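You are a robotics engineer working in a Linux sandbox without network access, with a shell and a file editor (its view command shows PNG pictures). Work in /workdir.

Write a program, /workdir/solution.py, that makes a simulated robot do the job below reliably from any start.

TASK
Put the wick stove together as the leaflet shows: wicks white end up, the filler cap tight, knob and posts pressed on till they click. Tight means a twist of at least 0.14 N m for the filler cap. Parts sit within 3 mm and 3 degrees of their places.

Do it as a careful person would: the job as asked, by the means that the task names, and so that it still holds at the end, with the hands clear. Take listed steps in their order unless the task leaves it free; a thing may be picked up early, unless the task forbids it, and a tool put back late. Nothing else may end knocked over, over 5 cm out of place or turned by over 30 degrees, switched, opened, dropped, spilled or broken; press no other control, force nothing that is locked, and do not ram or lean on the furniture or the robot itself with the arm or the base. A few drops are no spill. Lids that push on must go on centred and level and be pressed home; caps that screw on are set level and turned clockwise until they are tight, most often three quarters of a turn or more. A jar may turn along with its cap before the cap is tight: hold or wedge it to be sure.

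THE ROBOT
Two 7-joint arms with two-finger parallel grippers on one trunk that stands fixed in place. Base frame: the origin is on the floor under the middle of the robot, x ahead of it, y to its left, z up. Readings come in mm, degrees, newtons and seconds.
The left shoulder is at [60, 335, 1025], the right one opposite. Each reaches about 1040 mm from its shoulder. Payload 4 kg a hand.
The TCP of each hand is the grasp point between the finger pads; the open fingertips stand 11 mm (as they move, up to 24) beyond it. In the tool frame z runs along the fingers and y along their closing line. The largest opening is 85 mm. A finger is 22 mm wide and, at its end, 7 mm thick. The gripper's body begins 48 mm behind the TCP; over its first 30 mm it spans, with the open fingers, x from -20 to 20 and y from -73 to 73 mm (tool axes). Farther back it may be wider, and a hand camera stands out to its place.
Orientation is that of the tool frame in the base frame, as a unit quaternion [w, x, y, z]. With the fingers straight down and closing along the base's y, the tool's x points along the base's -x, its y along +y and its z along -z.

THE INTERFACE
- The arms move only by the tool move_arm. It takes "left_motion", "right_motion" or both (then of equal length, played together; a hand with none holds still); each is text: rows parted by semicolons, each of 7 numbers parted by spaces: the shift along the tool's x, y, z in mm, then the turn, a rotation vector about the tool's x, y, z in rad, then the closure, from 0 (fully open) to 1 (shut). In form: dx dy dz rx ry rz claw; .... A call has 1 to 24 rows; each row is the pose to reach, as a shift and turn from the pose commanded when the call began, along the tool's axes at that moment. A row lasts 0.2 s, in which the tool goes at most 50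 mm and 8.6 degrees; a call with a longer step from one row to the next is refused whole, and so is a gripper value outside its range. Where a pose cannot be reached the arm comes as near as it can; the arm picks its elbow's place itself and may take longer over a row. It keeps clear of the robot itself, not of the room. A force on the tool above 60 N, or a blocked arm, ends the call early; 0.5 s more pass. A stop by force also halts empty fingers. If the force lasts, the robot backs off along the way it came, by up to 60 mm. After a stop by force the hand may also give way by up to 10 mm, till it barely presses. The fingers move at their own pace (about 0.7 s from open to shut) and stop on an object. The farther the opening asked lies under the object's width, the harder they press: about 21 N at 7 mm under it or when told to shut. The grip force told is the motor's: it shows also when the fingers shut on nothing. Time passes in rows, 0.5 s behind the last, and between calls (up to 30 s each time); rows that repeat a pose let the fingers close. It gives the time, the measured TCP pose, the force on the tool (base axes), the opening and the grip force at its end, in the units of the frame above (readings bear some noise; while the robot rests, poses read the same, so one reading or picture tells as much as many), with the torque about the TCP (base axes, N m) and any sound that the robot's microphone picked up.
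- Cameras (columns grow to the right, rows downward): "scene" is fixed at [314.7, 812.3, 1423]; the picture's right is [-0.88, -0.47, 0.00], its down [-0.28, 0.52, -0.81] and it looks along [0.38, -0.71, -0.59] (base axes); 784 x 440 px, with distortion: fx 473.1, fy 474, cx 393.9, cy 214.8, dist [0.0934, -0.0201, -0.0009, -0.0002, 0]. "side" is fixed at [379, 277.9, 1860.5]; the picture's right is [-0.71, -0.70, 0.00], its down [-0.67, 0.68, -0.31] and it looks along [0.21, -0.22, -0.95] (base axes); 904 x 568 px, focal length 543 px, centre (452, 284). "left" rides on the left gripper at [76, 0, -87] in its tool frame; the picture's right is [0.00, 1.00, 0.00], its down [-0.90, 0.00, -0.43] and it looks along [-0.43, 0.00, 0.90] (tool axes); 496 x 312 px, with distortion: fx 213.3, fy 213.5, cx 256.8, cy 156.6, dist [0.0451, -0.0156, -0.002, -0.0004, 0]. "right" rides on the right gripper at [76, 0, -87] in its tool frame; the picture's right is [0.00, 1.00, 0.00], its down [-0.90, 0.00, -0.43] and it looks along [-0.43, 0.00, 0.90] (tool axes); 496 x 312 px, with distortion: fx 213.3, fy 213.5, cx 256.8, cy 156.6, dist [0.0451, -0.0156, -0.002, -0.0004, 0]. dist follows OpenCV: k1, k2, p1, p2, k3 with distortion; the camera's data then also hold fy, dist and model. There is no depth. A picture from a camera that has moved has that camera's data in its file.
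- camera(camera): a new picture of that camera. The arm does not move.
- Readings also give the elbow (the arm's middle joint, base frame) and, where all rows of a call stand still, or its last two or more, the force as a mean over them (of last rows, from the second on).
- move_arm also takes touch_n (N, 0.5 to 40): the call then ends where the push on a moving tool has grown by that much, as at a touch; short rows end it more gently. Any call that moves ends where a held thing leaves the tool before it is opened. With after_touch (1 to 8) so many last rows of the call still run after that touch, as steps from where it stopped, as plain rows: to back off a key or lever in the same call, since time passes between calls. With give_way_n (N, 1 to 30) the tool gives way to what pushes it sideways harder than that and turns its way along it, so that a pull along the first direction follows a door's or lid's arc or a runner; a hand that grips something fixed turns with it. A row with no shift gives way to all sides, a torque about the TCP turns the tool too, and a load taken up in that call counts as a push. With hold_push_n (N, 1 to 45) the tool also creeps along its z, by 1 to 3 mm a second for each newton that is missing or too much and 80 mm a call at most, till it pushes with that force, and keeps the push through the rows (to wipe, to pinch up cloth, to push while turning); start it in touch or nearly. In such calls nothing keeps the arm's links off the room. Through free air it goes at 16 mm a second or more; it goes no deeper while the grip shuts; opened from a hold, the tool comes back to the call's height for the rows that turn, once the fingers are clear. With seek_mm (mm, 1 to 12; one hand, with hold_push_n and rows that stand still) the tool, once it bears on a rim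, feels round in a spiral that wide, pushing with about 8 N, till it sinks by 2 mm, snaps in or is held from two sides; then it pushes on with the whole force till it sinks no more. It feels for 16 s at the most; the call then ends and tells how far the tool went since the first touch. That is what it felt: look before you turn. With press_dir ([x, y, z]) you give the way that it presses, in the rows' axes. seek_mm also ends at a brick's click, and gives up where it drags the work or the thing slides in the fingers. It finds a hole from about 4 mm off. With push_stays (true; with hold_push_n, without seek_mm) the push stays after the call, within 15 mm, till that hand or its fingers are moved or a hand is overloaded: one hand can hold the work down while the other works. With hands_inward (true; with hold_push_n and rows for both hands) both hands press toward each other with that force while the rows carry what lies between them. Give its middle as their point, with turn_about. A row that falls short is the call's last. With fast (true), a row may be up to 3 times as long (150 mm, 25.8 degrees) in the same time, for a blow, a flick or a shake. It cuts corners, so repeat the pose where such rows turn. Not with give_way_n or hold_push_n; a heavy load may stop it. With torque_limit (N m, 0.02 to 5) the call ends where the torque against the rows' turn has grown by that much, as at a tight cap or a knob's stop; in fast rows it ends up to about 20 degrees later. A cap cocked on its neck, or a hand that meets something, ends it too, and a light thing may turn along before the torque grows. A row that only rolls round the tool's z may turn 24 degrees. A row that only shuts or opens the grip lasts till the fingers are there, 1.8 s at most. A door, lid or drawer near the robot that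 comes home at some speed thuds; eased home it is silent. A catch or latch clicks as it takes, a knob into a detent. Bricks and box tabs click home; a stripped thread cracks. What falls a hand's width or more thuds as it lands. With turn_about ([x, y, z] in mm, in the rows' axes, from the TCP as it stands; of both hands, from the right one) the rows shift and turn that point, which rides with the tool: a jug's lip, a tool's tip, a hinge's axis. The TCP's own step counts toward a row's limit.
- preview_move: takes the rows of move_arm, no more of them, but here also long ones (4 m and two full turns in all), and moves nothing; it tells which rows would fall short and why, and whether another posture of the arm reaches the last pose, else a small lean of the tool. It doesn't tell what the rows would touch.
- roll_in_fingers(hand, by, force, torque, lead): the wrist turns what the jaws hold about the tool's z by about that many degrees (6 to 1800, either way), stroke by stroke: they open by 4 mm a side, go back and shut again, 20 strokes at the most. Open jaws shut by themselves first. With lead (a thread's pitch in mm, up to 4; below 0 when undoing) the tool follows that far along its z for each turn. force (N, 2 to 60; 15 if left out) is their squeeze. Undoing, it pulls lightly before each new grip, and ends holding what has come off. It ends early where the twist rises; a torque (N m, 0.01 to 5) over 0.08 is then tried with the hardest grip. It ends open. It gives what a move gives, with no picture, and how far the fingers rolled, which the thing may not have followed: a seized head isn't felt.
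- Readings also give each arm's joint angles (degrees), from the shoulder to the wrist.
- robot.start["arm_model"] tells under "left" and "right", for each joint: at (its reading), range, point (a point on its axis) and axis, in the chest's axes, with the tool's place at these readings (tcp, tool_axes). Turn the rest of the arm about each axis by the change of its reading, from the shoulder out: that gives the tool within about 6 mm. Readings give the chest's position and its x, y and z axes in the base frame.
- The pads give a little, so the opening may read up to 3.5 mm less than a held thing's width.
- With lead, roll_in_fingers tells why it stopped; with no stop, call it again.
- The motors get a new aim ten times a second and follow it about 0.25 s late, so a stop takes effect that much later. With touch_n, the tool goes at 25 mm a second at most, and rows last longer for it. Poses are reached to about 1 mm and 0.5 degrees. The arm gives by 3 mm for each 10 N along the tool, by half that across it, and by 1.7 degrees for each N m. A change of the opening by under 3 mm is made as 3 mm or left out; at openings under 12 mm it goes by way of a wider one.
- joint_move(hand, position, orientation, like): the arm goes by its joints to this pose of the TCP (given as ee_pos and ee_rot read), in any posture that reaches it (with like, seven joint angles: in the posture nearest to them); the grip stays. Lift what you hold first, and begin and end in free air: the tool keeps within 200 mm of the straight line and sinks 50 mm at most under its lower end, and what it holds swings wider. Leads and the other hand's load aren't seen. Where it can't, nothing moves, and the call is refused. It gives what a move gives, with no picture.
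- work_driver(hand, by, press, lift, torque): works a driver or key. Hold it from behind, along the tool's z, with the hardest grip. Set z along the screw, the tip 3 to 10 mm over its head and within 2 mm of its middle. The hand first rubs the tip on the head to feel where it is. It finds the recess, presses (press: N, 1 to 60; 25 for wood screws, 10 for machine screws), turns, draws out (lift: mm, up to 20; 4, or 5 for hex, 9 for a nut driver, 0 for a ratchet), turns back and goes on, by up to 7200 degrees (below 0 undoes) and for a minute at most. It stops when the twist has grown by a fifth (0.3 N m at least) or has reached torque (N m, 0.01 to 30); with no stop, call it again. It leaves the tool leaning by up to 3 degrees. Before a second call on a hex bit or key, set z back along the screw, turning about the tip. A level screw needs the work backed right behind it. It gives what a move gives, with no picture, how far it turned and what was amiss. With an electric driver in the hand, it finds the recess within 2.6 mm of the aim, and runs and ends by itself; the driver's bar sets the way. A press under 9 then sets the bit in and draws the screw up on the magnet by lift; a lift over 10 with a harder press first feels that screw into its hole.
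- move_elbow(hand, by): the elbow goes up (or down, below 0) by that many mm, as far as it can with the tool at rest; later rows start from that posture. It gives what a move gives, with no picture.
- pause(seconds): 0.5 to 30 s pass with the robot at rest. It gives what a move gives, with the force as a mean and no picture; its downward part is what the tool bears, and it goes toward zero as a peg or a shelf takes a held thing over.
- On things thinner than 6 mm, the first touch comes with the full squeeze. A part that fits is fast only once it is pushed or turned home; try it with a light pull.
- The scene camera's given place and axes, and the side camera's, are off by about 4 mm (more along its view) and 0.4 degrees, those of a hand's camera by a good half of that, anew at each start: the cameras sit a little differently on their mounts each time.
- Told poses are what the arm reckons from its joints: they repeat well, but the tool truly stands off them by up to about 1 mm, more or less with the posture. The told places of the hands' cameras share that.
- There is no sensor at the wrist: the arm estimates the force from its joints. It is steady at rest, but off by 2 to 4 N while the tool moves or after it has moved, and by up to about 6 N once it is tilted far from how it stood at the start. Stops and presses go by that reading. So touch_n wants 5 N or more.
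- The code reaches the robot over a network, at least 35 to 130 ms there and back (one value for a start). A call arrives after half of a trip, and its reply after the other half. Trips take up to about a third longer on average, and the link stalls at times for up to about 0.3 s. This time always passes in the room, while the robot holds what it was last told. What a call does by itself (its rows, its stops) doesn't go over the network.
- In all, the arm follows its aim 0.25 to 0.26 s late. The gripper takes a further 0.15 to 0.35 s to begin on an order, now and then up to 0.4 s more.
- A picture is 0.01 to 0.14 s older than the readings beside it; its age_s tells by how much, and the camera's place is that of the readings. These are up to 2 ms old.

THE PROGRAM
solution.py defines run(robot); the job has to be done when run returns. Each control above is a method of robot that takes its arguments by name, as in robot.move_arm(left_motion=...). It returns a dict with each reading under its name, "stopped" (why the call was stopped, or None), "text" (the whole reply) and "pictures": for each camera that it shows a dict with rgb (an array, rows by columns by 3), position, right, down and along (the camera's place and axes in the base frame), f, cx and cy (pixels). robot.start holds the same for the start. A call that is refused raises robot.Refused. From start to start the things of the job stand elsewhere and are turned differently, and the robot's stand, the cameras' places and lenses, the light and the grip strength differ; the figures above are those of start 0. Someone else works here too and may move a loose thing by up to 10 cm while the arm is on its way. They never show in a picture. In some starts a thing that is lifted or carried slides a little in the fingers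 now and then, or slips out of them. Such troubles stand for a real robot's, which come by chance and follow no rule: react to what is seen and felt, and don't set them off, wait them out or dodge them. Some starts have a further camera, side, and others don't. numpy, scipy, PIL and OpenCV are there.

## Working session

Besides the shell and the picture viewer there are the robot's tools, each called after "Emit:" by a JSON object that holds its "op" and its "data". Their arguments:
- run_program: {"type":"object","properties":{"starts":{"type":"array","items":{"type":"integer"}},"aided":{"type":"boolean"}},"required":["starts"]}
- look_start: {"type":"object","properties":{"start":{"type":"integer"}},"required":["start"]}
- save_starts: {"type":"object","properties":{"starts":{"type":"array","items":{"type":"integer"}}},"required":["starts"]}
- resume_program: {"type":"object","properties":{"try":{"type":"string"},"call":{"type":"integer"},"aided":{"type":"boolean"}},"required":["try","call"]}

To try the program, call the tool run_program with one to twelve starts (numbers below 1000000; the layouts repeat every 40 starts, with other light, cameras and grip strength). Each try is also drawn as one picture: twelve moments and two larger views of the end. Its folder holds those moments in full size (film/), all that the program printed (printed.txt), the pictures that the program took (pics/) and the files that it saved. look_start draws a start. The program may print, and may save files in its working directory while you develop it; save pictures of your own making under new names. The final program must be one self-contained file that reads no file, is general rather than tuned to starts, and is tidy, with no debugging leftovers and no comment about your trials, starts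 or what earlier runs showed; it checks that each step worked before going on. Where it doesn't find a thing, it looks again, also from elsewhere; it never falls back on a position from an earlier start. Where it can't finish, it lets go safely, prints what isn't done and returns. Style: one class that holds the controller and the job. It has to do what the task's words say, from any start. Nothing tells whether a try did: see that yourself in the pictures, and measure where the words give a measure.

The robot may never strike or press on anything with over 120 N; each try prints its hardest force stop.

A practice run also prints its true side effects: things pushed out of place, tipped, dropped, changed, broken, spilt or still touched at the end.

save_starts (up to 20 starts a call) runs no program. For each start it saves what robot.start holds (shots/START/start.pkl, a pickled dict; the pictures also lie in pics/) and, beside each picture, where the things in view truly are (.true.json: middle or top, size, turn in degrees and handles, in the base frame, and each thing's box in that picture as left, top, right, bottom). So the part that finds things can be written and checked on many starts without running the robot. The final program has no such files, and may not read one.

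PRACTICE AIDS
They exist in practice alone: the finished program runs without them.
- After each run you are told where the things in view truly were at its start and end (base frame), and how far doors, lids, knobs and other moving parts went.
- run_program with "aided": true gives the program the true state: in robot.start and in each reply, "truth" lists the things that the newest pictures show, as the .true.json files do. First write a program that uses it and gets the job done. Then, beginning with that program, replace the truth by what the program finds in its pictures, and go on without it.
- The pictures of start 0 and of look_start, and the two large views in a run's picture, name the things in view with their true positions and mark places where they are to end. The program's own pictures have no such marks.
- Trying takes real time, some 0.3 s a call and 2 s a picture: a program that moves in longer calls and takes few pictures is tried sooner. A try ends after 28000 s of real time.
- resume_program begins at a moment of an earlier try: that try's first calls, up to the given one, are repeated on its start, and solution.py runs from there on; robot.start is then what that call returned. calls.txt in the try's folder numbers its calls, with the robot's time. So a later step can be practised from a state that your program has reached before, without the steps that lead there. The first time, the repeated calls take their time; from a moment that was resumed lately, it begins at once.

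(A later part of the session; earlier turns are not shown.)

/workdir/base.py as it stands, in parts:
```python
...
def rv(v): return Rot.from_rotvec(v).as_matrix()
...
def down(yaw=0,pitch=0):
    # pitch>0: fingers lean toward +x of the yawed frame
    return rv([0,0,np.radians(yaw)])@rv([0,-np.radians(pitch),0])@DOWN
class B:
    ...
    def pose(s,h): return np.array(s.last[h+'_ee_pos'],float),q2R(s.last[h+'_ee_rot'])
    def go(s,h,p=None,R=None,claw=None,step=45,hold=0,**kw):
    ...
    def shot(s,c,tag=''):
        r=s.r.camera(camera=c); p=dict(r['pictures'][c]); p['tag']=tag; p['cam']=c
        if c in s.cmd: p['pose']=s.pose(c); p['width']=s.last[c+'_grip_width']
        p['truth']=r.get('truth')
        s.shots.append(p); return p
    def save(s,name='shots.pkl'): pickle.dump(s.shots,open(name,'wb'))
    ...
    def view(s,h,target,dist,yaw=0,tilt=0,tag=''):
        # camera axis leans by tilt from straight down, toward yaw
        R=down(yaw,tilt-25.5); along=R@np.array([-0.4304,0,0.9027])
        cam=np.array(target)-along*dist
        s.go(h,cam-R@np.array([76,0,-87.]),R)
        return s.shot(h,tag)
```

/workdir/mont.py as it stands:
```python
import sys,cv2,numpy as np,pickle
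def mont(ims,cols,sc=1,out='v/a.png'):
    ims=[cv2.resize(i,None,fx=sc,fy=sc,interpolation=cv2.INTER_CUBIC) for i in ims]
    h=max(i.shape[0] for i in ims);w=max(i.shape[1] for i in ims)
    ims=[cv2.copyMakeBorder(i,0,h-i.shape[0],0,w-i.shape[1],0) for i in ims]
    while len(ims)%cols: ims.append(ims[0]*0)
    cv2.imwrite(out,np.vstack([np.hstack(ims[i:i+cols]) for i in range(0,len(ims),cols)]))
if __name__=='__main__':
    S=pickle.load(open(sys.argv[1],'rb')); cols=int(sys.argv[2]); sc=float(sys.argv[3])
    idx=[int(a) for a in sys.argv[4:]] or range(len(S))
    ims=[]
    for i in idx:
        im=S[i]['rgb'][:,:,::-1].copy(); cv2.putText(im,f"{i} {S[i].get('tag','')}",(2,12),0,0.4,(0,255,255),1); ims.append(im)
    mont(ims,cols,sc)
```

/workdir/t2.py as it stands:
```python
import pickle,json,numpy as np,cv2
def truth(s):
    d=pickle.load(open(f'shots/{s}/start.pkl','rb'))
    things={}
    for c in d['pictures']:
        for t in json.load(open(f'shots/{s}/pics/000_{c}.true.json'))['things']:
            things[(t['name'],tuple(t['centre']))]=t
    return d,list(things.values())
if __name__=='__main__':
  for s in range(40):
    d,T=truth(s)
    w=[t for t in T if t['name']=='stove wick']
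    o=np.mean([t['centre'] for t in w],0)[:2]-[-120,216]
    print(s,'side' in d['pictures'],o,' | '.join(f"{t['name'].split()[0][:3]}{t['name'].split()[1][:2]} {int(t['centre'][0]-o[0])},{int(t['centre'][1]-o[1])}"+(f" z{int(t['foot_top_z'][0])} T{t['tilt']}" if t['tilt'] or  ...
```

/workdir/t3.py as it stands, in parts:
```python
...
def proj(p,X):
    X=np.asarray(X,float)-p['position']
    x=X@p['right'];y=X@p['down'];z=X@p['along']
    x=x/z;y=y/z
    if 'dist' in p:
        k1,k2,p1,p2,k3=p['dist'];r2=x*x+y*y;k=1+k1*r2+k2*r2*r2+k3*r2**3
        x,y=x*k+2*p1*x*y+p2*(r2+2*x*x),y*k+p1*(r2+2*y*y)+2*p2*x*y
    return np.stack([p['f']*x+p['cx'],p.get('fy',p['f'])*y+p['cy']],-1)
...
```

View /workdir/v/a.png

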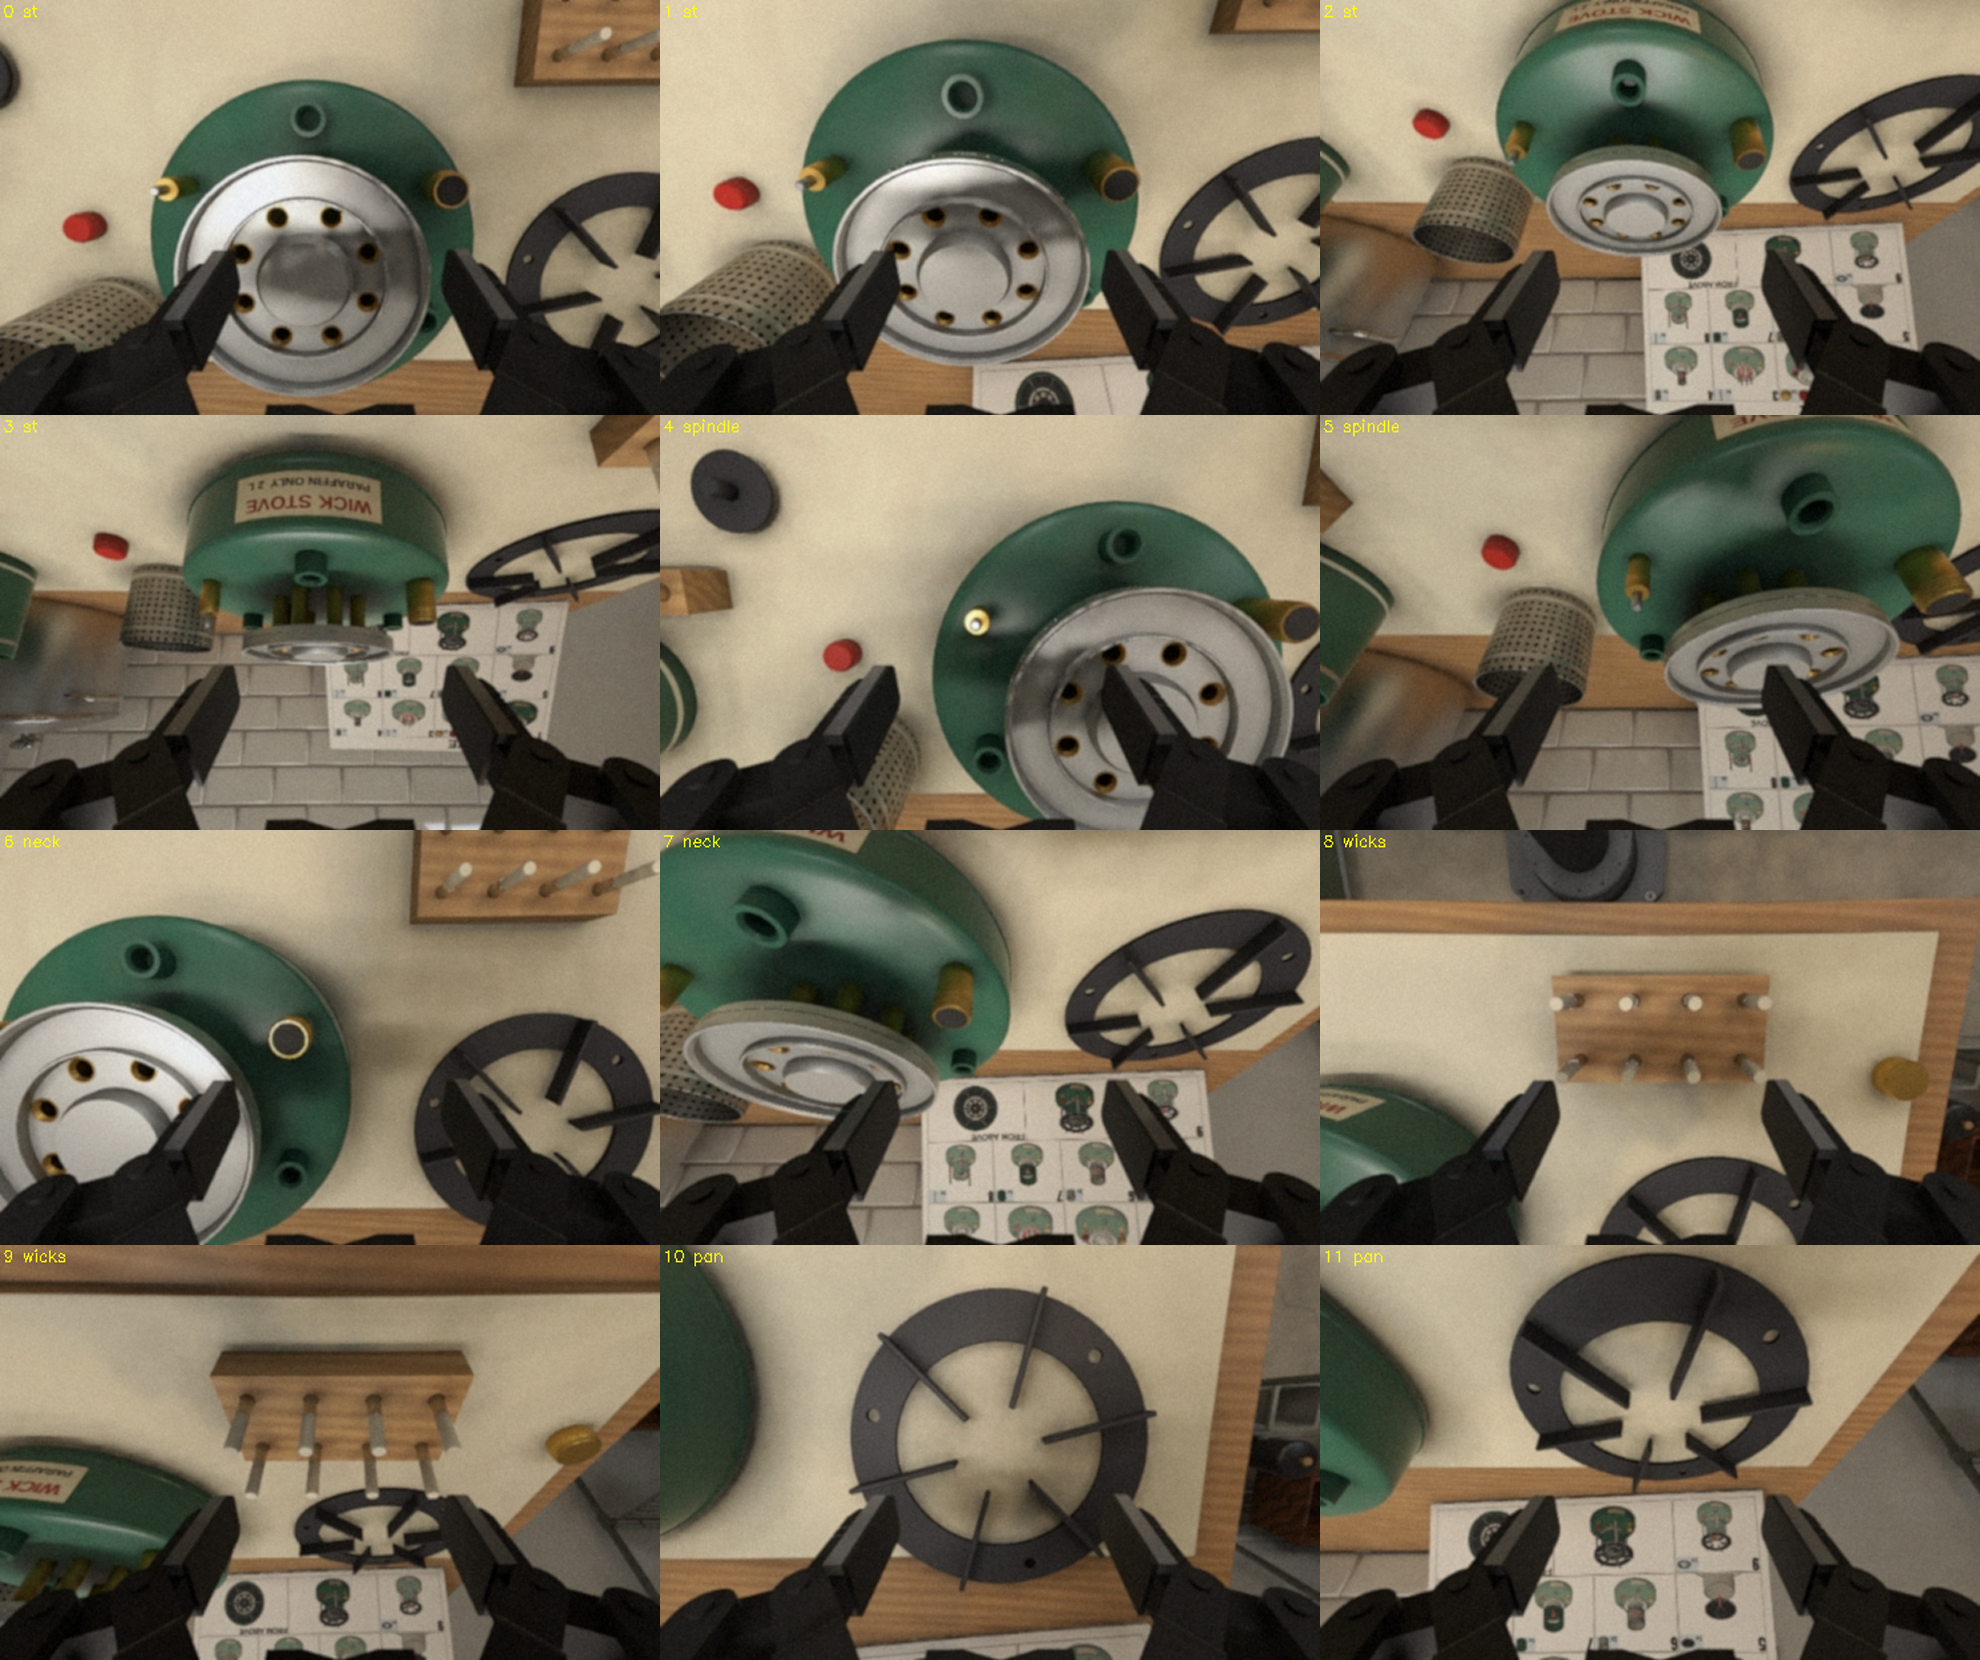

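```bash
cd /workdir; python3 mont.py runs/005_start10/shots.pkl 3 1.33 12 13 14 15 16 17 18 19 20 21 22 23
```

```text
(no output)
```

View /workdir/v/a.png

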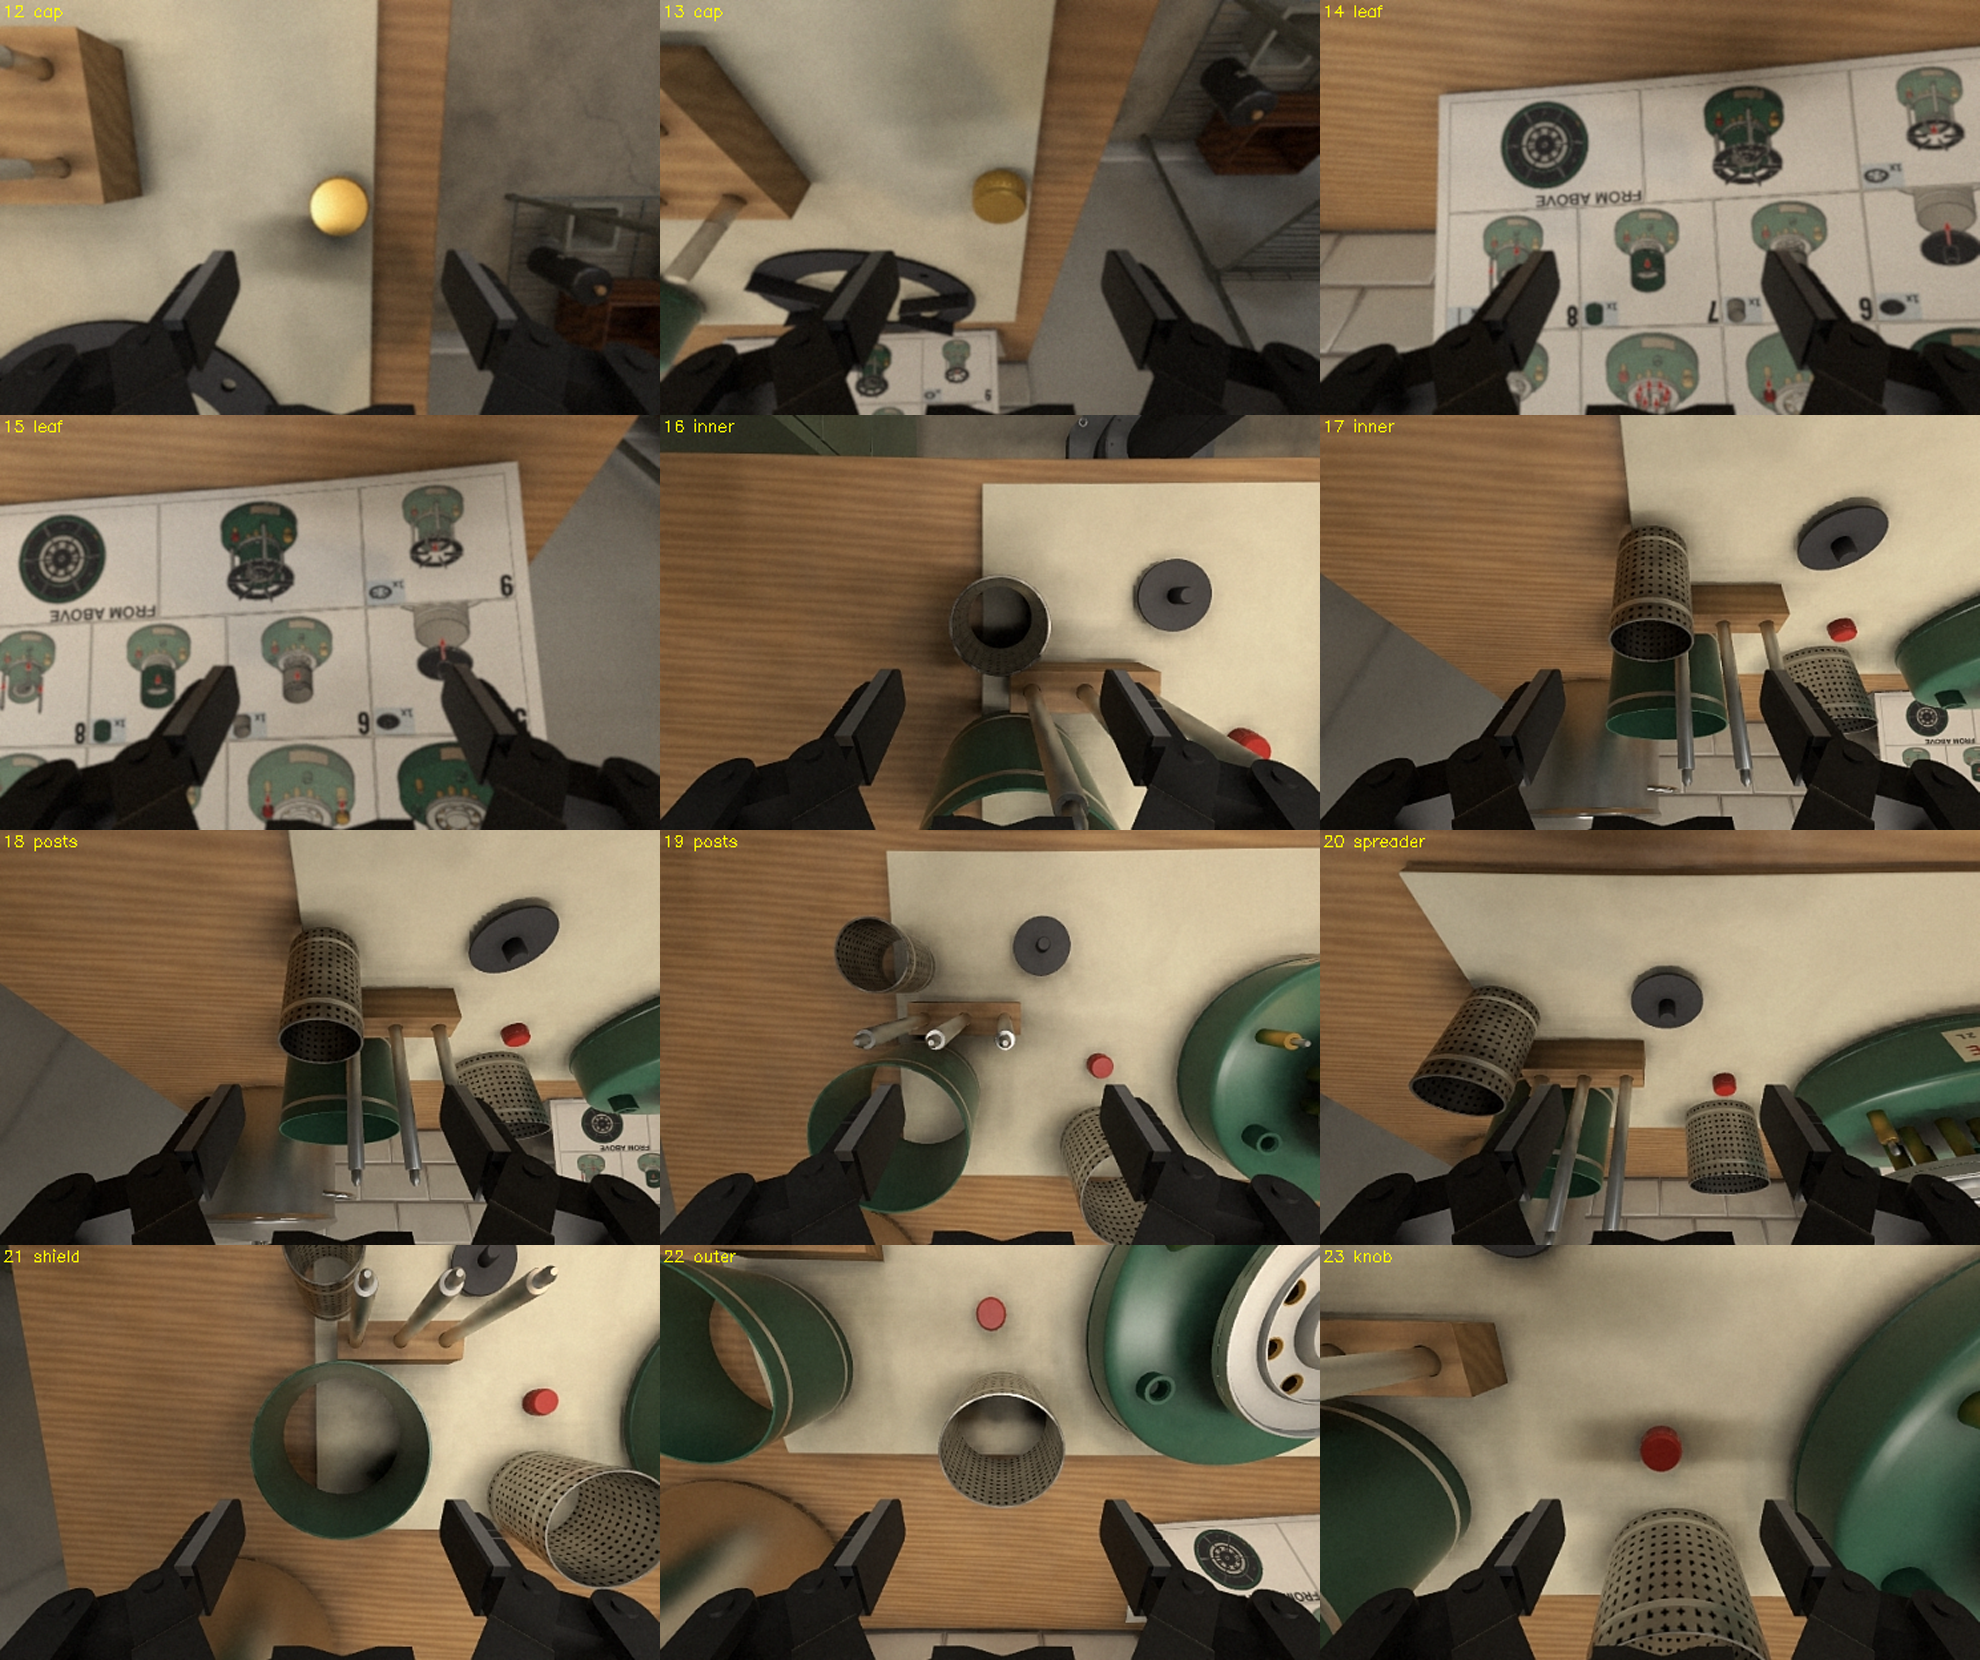

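```bash
cd /workdir; cat > geo.py <<'E'
import numpy as np,cv2,pickle
from t3 import proj
def ray(p,uv):
    K=np.array([[p['f'],0,p['cx']],[0,p.get('fy',p['f']),p['cy']],[0,0,1]])
    x=cv2.undistortPoints(np.array(uv,float).reshape(-1,1,2),K,np.array(p.get('dist',[0.]*5)))[:,0]
    d=x[:,:1]*p['right']+x[:,1:]*p['down']+p['along']; return d/np.linalg.norm(d,axis=1)[:,None]
def tri(obs):
    A=np.zeros((3,3));b=np.zeros(3)
    for p,uv in obs:
        d=ray(p,uv)[0];M=np.eye(3)-np.outer(d,d);A+=M;b+=M@p['position']
    X=np.linalg.solve(A,b); return X.round(1),[np.round(proj(p,X)-uv,1).tolist() for p,uv in obs]
def crop(p,box,sc,grid=20):
    x0,y0,x1,y1=box
    M=np.array([[sc,0,-x0*sc],[0,sc,-y0*sc]],float)
    im=cv2.warpAffine(p['rgb'][:,:,::-1],M,(int((x1-x0)*sc),int((y1-y0)*sc)),flags=cv2.INTER_CUBIC)
    if grid:
      for x in range(-(-x0//grid)*grid,x1,grid): cv2.line(im,(int((x-x0)*sc),0),(int((x-x0)*sc),8),(255,0,0)); cv2.putText(im,str(x),(int((x-x0)*sc)-10,20),0,0.35,(255,0,0))
      for y in range(-(-y0//grid)*grid,y1,grid): cv2.line(im,(0,int((y-y0)*sc)),(8,int((y-y0)*sc)),(255,0,0)); cv2.putText(im,str(y),(10,int((y-y0)*sc)+4),0,0.35,(255,0,0))
    return im
E
python3 -c "
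from geo import *
from mont import mont
S=pickle.load(open('runs/004_start0/shots.pkl','rb'))
mont([crop(S[2],(130,60,350,260),4),crop(S[4],(120,0,340,200),4),crop(S[3],(150,10,370,210),4),crop(S[0],(140,60,360,260),4)],2)
"
```

```text
(no output)
```

View /workdir/v/a.png

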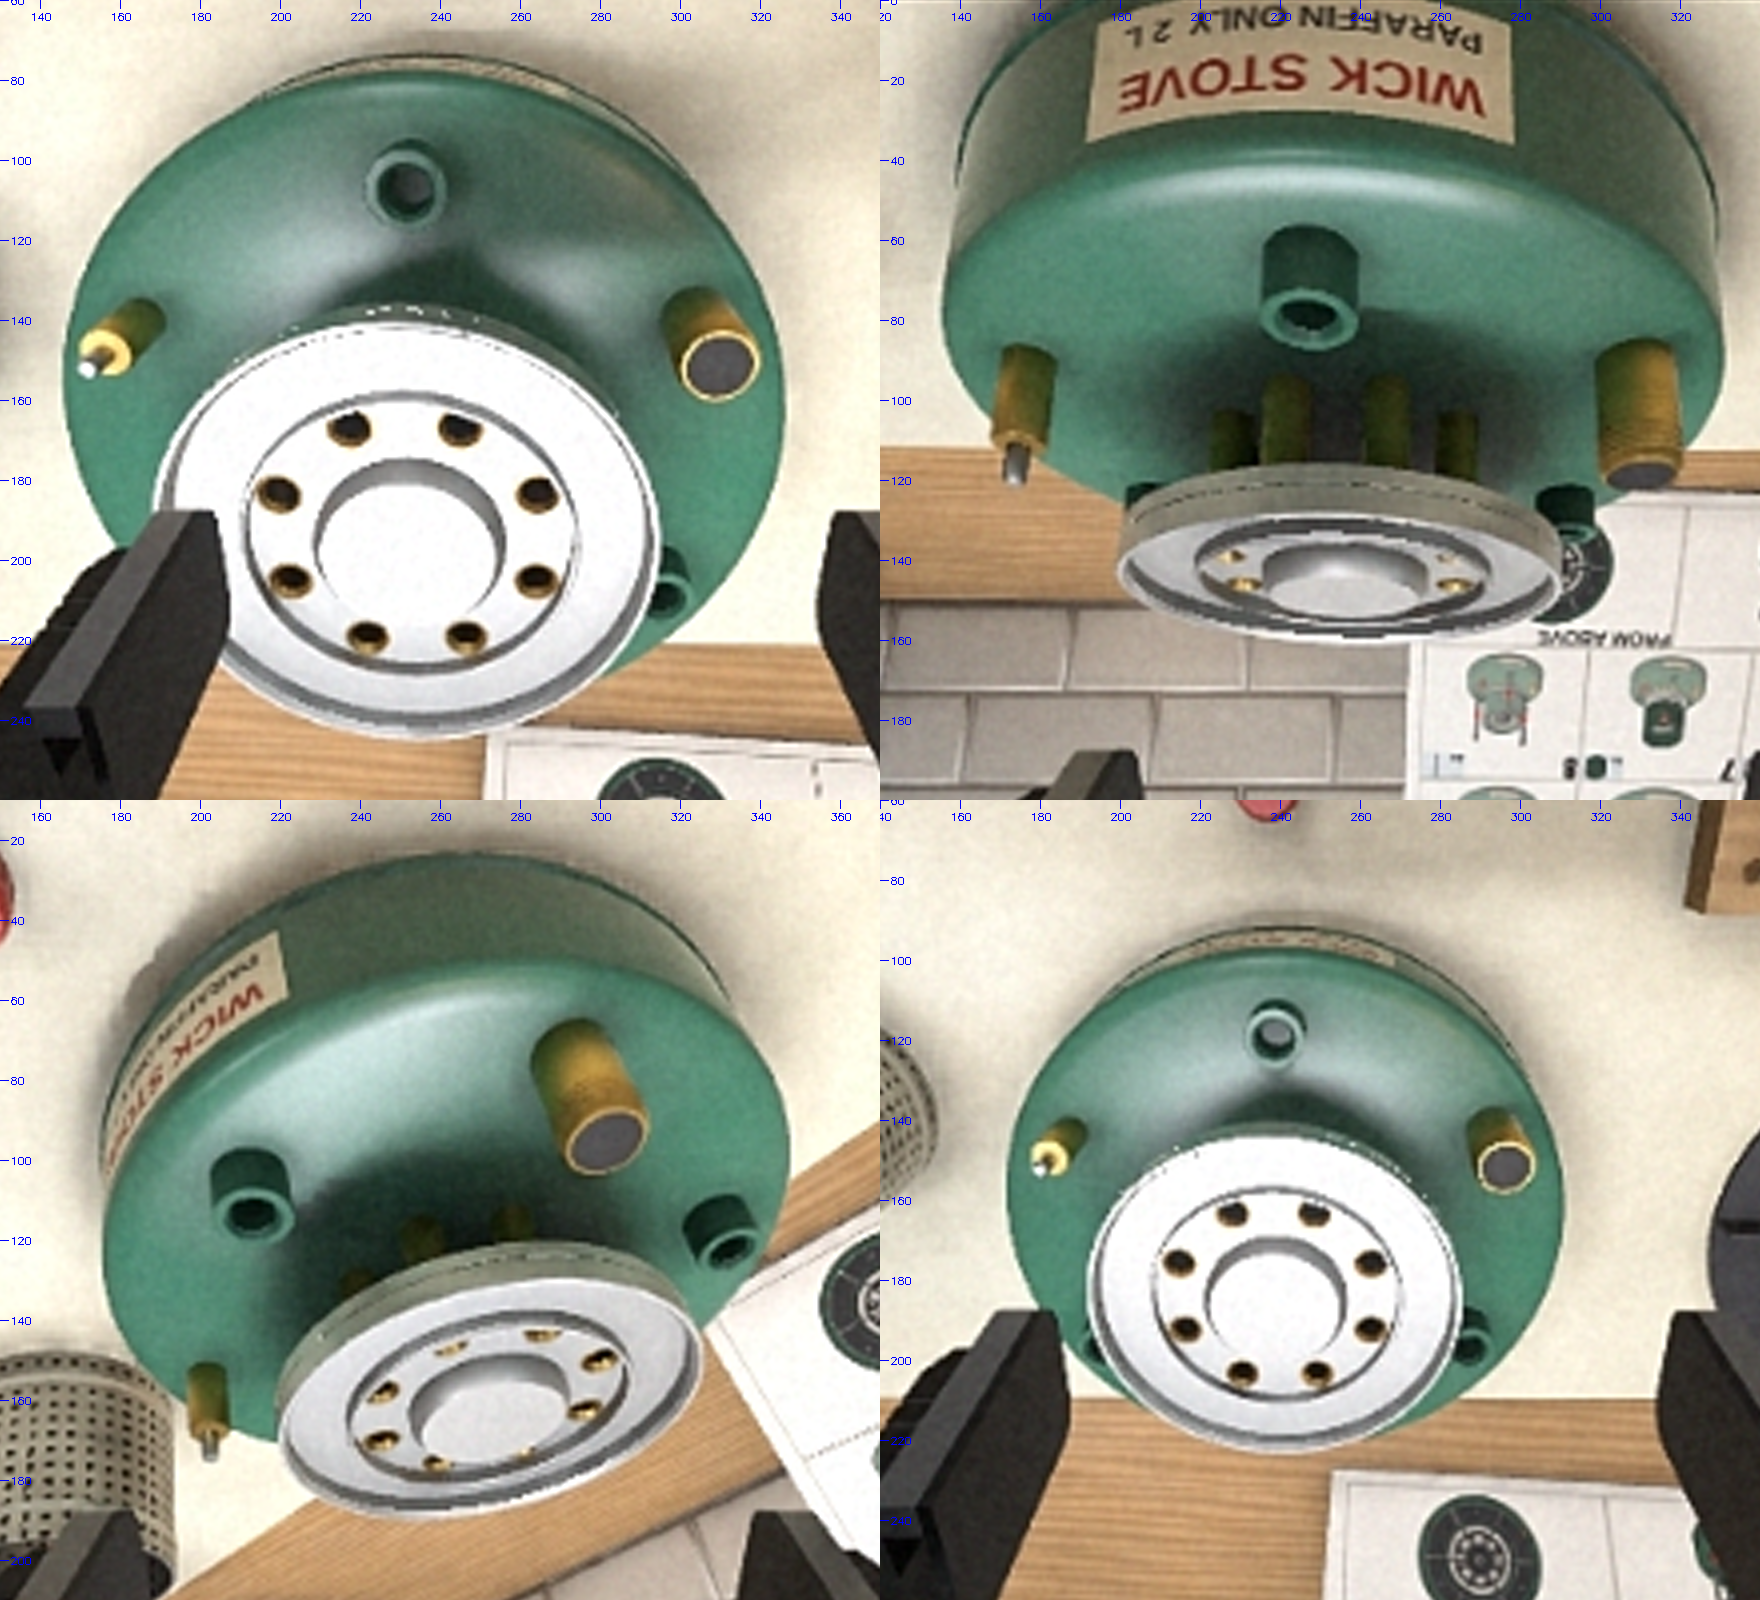

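```bash
cd /workdir; cat > m1.py <<'E'
from geo import *
S=pickle.load(open('runs/004_start0/shots.pkl','rb'))
def a(x,y): return S[2],(130+x/4,60+y/4)
def b(x,y): return S[4],(120+(x-880)/4,y/4)
def c(x,y): return S[3],(150+x/4,10+(y-800)/4)
def d(x,y): return S[0],(140+(x-880)/4,60+(y-800)/4)
F={'neck top':[a(718,365),b(1640,473),c(605,1140),d(1505,1165)],
'neck foot':[a(700,318),b(1636,362),c(570,1052)],
'spindle top':[a(88,368),b(1015,480),c(211,1455),d(1041,1167)],
'spindle shoulder':[a(105,353),b(1020,445),c(208,1428),d(1052,1158)],
'sock0 top':[a(405,188),b(1308,317),c(255,1215),d(1276,1037)],
'sock1 top':[b(1565,522),c(727,1247),d(1468,1348)],
'h':[a(538,494),c(598,1360),d(1370,1264)],
'h2':[a(537,581),c(583,1410),d(1371,1329),b(1452,585)],
'h3':[a(278,494),c(385,1392),d(1179,1263)],
'h4':[a(291,580),c(381,1440),d(1184,1329),b(1245,584)],
'boss':[a(409,555),b(1347,592),c(492,1425),d(1276,1310)],
'rim':[a(405,528),b(1340,578),c(492,1396),d(1274,1293)],
}
for k,v in F.items():
    X,r=tri(v); print(k,X,X-[724,50,742],r)
E
python3 m1.py
```

```text
neck top [714.2 115.7 837.3] [-9.8 65.7 95.3] [[0.2, -0.1], [0.7, 0.2], [-1.1, -0.5], [-0.3, 0.7]]
neck foot [714.1 116.8 804.6] [-9.9 66.8 62.6] [[-0.4, 0.6], [1.0, -0.0], [-0.8, -0.0]]
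spindle top [714.9 -49.1 838.8] [ -9.1 -99.1  96.8] [[1.0, 0.0], [-0.1, -0.5], [-1.3, 0.5], [0.3, 0.9]]
spindle shoulder [715.  -49.  828.5] [ -9.  -99.   86.5] [[1.1, 0.1], [0.0, -0.7], [-0.7, 0.8], [-0.1, 0.4]]
sock0 top [672.4  33.6 819.3] [-51.6 -16.4  77.3] [[0.9, 0.8], [0.9, -0.1], [-2.1, -0.2], [-0.3, 0.7]]
sock1 top [810.1 111.  813.8] [86.1 61.  71.8] [[0.1, 0.7], [-0.3, -1.1], [-0.4, 0.3]]
h [743.6  71.7 862.5] [ 19.6  21.7 120.5] [[4.2, 4.2], [-10.7, -1.1], [3.1, 2.6]]
h2 [768.5  66.  858.6] [ 44.5  16.  116.6] [[-1.6, -0.1], [0.5, -7.0], [-1.5, -0.2], [-0.6, 5.8]]
h3 [766.2 -10.1 817.4] [ 42.2 -60.1  75.4] [[1.4, -0.7], [-0.2, 0.2], [-0.8, 0.5]]
h4 [768.1  -2.3 849.3] [ 44.1 -52.3 107.3] [[-1.6, -5.3], [9.2, 4.7], [-0.7, -4.0], [-2.1, -1.1]]
boss [762.7  33.5 855.9] [ 38.7 -16.5 113.9] [[0.3, 0.5], [-0.2, 0.7], [-0.6, -1.0], [-0.1, 0.1]]
rim [760.5  33.1 849. ] [ 36.5 -16.9 107. ] [[1.5, 1.8], [1.2, -1.6], [-3.1, 1.4], [0.4, 0.5]]
```

```bash
cd /workdir; python3 -c "
import pickle,cv2,numpy as np
for s in range(40):
    d=pickle.load(open(f'shots/{s}/start.pkl','rb'));o=[]
    for c in ('left','right'):
        g=d['pictures'][c]['rgb'].astype(np.float32).mean(2)
        a=cv2.GaussianBlur(g,(0,0),0.6);b=cv2.GaussianBlur(g,(0,0),2)
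        m=lambda g:np.hypot(cv2.Sobel(g,5,1,0),cv2.Sobel(g,5,0,1))
        o+= [np.percentile(m(a),99.5)/np.percentile(m(b),99.5),np.percentile(g,95),np.median(np.abs(g-cv2.medianBlur(g,3)))]
    print(s,np.round(o,2))
"
```

```text
0 [  2.28 238.     1.     1.97 230.     0.67]
1 [  1.8  172.67   0.67   1.92 184.67   0.33]
2 [  1.79 183.33   0.33   1.99 184.     0.33]
3 [  2.03 169.67   0.67   2.12 193.67   0.67]
4 [  1.94 164.67   0.67   2.06 151.67   0.67]
5 [  2.01 252.33   0.67   1.92 225.67   1.  ]
6 [  2.14 203.     0.67   2.18 166.33   0.33]
7 [  2.07 181.     0.67   1.85 174.67   0.33]
8 [  2.03 191.33   0.67   1.96 218.67   1.  ]
9 [  1.94 225.     0.33   1.87 222.     1.  ]
10 [  1.74 162.33   0.67   2.18 205.33   1.  ]
11 [  1.79 195.     0.67   1.95 187.     1.  ]
12 [  2.09 159.     0.67   2.13 177.33   0.33]
13 [  1.97 166.     0.33   1.91 156.33   0.33]
14 [  1.77 195.     1.     2.17 207.67   0.67]
15 [  1.69 250.33   0.33   1.7  225.     0.33]
16 [  1.88 186.     1.     2.24 187.67   0.67]
17 [  2.18 212.33   0.33   2.1  207.33   0.67]
18 [  1.8  213.     0.33   2.1  238.67   1.  ]
19 [  2.16 186.33   0.67   1.77 207.67   0.33]
20 [  1.83 218.33   0.33   1.73 222.67   0.  ]
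21 [  2.16 217.     0.67   2.09 244.67   0.67]
22 [  1.81 175.     0.33   1.88 206.67   1.  ]
23 [  1.98 203.33   0.33   1.83 195.67   0.67]
24 [  2.06 212.33   0.67   1.77 206.67   0.33]
25 [  1.99 181.     0.33   1.98 180.     0.67]
26 [  2.16 196.     0.33   2.06 219.33   0.33]
27 [  2.15 189.33   0.67   1.89 204.     0.33]
28 [  2.1  195.67   0.33   2.09 195.67   0.33]
29 [  2.08 206.     0.67   2.12 207.     1.33]
30 [  1.85 144.67   0.33   1.94 188.67   0.33]
31 [  1.83 235.67   0.33   2.06 243.67   0.33]
32 [  1.9  191.33   1.     2.22 191.33   0.67]
33 [  1.7  200.67   0.33   1.75 218.33   0.33]
34 [  1.99 213.33   0.67   1.79 197.     0.33]
35 [  2.07 162.     0.67   1.94 169.33   0.67]
36 [  2.12 192.     1.     1.83 191.     0.33]
37 [  1.95 194.33   0.33   1.68 195.33   0.33]
38 [  2.12 183.67   0.33   1.82 176.     0.33]
39 [  1.88 179.     0.33   1.88 154.     0.33]
```

View /workdir/runs/005_start10/film.png

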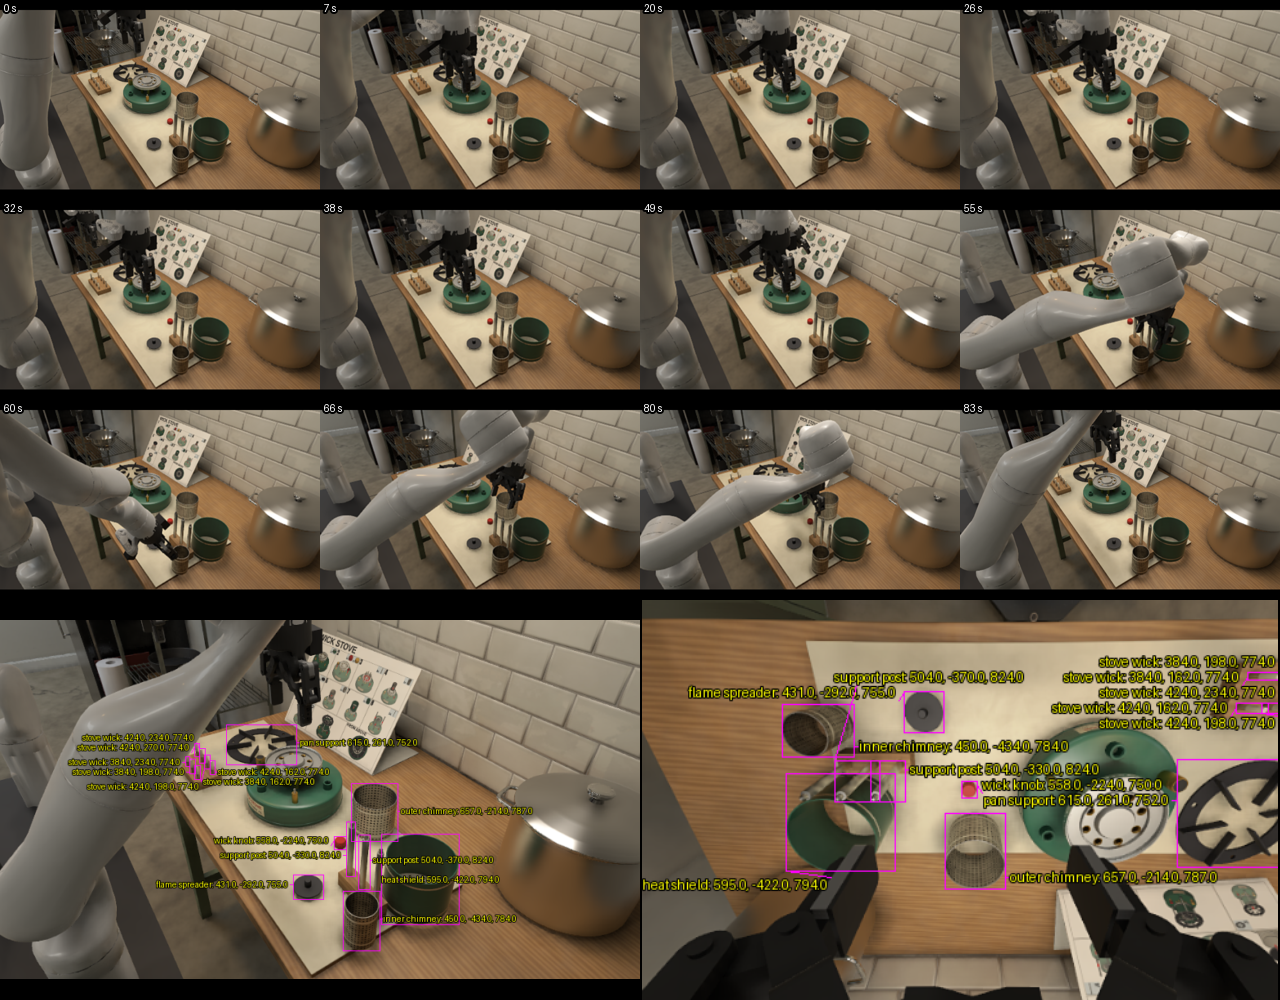

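```bash
cd /workdir; cat base.py > solution.py; cat >> solution.py <<'E'
def run(robot):
    b=B(robot)
    O=np.array([562,-17,850.])
    park={'left':[380,380,1100],'right':[380,-380,1100]}
    for h,o in (('left','right'),('right','left')):
        b.go(o,park[o],down(0) if h=='left' else down(180))
        b.go(h,[480,0,1050])
        for yaw,tilt,d in ((0,25,220),(0,45,200),(0,10,170),(45,35,190),(90,25,220),(90,10,170),(135,20,200),(180,25,200),(180,10,170),(180,0,170),(180,0,250),(225,20,200),(270,25,200),(270,10,170)):
            b.view(h,O,d,yaw,tilt,f'st {yaw} {tilt}')
        b.go(h,[480,0,1050],down(180))
    # fingers over the mat
    b.go('right',park['right'],down(180))
    b.go('left',[420,50,900],down(180))
    b.go('left',[420,50,800],down(180))
    for c in (0,0.3,0.6,0.8,0.9,1):
        b.go('left',claw=c,hold=4); b.shot('left',f'claw {c}')
    b.go('left',[420,50,740],touch_n=5)
    print(b.last['text'])
    b.go('left',[420,50,900])
    # hand seen from the other
    b.go('left',[520,160,1000],down(180),claw=0)
    R=np.array([[0,0,1],[1,0,0],[0,1,0.]]).T   # tool x up, z along +y
    R=rv([np.radians(25),0,0])@R
    b.go('right',[520,-200,1050],down(270))
    b.go('right',[520,-60,1050],R); b.shot('right','hand')
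    for c in (0.6,0.85,1):
        b.go('left',claw=c,hold=4); b.shot('right',f'hand {c}'); b.shots[-1]['other']=b.pose('left')
    for c in (1,0.85,0.6,0):
        b.go('left',R=down(90),claw=c,hold=4); b.shot('right',f'hand {c}'); b.shots[-1]['other']=b.pose('left'); b.shots[-1]['width']=b.last['left_grip_width']
    b.save()
E
```

```text
(no output)
```

Emit:
{"op": "run_program", "data": {"starts": [17]}}

```text
start 17: the program ran to its end; ended at 114 s after 97 calls; force stops 0; side effects: st post2 is still touched; picture: runs/006_start17/film.png
truly, at the start (base frame, mm): stove wick middle [384.0, 270.0, 774.0], turned -90.0 degrees; stove wick middle [384.0, 234.0, 774.0], turned -90.0 degrees; stove wick middle [384.0, 198.0, 774.0], turned -90.0 degrees; stove wick middle [384.0, 162.0, 774.0], turned -90.0 degrees; stove wick middle [424.0, 270.0, 774.0], turned -90.0 degrees; stove wick middle [424.0, 234.0, 774.0], turned -90.0 degrees; stove wick middle [424.0, 198.0, 774.0], turned -90.0 degrees; stove wick middle [424.0, 162.0, 774.0], turned -90.0 degrees; inner chimney middle [364.0, -162.0, 784.0], turned 154.0 degrees; outer chimney middle [552.0, -233.0, 787.0], turned 92.0 degrees; heat shield middle [619.0, -365.0, 794.0], turned -90.0 degrees; flame spreader middle [374.0, -359.0, 755.0], turned 134.0 degrees; pan support middle [618.0, 232.0, 752.0], turned -90.0 degrees; filler cap middle [451.0, 423.0, 744.0], turned -19.0 degrees; wick knob middle [328.0, -70.0, 745.0], turned 94.0 degrees; support post middle [504.0, -330.0, 824.0], turned -90.0 degrees
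truly, at the end (base frame, mm): stove wick middle [384.0, 270.0, 774.0], turned -90.0 degrees; stove wick middle [384.0, 234.0, 774.0], turned -90.0 degrees; stove wick middle [384.0, 198.0, 774.0], turned -90.0 degrees; stove wick middle [384.0, 162.0, 774.0], turned -90.0 degrees; stove wick middle [424.0, 270.0, 774.0], turned -90.0 degrees; stove wick middle [424.0, 234.0, 774.0], turned -90.0 degrees; stove wick middle [424.0, 198.0, 774.0], turned -90.0 degrees; stove wick middle [424.0, 162.0, 774.0], turned -90.0 degrees; inner chimney middle [364.0, -162.0, 784.0], turned 154.0 degrees; outer chimney middle [552.0, -233.0, 787.0], turned 92.0 degrees; heat shield middle [619.0, -365.0, 794.0], turned -90.0 degrees; flame spreader middle [374.0, -359.0, 755.0], turned 134.0 degrees; pan support middle [618.0, 232.0, 752.0], turned -90.0 degrees; filler cap middle [451.0, 423.0, 744.0], turned -19.0 degrees; wick knob middle [328.0, -71.0, 745.0], turned 96.0 degrees; support post middle [504.0, -330.0, 824.0], turned -90.0 degrees
ch as was asked; the commanded pose now lies on the row's line, as far along as the tool got
left t 88.2 go [420.  50. 900.] err [ 0.  -0.1 -0.5] [0. 0. 0.] F [0.2, 1.2, -0.4] M [-0.2, 0.18, 0.22] w 0.0 20.6 J [44.2, 28.6, 9.3, 97.6, -5.4, 54.1, -32.9] None []
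left t 89.7 go [ 520.  160. 1000.] err [-0.1  0.1 -1.3] [-0.1  0.   0.1] F [-0.2, 2.2, -0.7] M [-0.34, 0.06, 0.03] w 84.7 0.1 J [27.3, 26.8, 11.4, 80.6, -5.4, 73.1, -15.4] None []
right t 93.4 go [ 520. -200. 1050.] err [ 0.4 -0.4  0.9] [-0.3  0.2 -0.3] F [1.3, 1.5, 0.6] M [-0.28, 0.11, 0.16] w 85.1 0.1 J [-21.6, 52.7, -94.6, 74.4, 54.7, 102.7, 31.8] None []
right t 97.0 go [ 520.  -60. 1050.] err [ -1.8 -11.3   6.6] [ 0.8 -9.2 -1.1] F [-0.5, -1.7, -1.0] M [-0.11, -0.03, -0.11] w 85.1 0.0 J [-37.4, 122.3, -119.8, 101.4, 41.4, 43.2, 62.3] stopped in row 15 (right hand): the arm was blocked (forearm on something outside); the commanded pose is now the measured one []
   SHORT ight forearm leant on something, up to 18 N
chest position: [0.0, -0.0, 1024.7]
chest axes: [[1.0, 0.0, 0.0001], [0.0, 1.0, -0.0001], [-0.0001, 0.0001, 1.0]]
stops so far: 1
stopped in row 15 (right hand): the arm was blocked (forearm on something outside); the commanded pose is now the measured one
left t 99.5 go [ 520.  160. 1000.] err [ 0.4 -0.2 -1. ] [-0.1  0.1  0.1] F [-0.7, 1.2, 0.9] M [-0.17, -0.04, -0.07] w 34.1 0.0 J [27.3, 26.8, 11.4, 80.5, -5.4, 73.1, -15.4] None []
left t 101.7 go [ 520.  160. 1000.] err [ 0.2 -0.1 -1. ] [-0.1  0.1  0.1] F [-0.6, 1.3, 0.9] M [-0.19, -0.02, -0.07] w 12.8 0.0 J [27.3, 26.8, 11.4, 80.5, -5.4, 73.1, -15.4] None []
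left t 103.8 go [ 520.  160. 1000.] err [ 0.1  0.  -0.9] [-0.1  0.1  0.1] F [-0.7, 1.3, 1.0] M [-0.19, -0.04, -0.06] w 0.0 20.9 J [27.3, 26.8, 11.4, 80.6, -5.4, 73.1, -15.4] None []
left t 107.6 go [ 520.  160. 1000.] err [-0.1  0.4 -0.7] [ 0.1  0.1 -0.2] F [-0.3, 0.9, 1.4] M [-0.08, -0.01, 0.22] w 0.0 21.1 J [14.0, 27.2, -9.6, 80.1, 4.5, 72.9, 66.0] None []
left t 109.7 go [ 520.  160. 1000.] err [-0.2  0.5 -1.7] [ 0.1  0.1 -0.2] F [0.1, 1.5, 1.7] M [-0.14, 0.08, 0.23] w 12.8 0.1 J [14.0, 27.2, -9.6, 80.2, 4.5, 72.8, 66.0] None []
left t 111.7 go [ 520.  160. 1000.] err [-0.3  0.7 -1.7] [ 0.1  0.1 -0.2] F [0.1, 1.5, 1.6] M [-0.17, 0.06, 0.24] w 34.1 0.0 J [14.0, 27.2, -9.6, 80.3, 4.5, 72.7, 66.0] None []
left t 114.3 go [ 520.  160. 1000.] err [-0.1 -0.3 -1.6] [ 0.2  0.2 -0.2] F [-0.5, 0.6, 0.4] M [-0.04, 0.0, 0.24] w 85.1 0.1 J [14.0, 27.2, -9.7, 80.2, 4.5, 72.8, 65.9] None []
```

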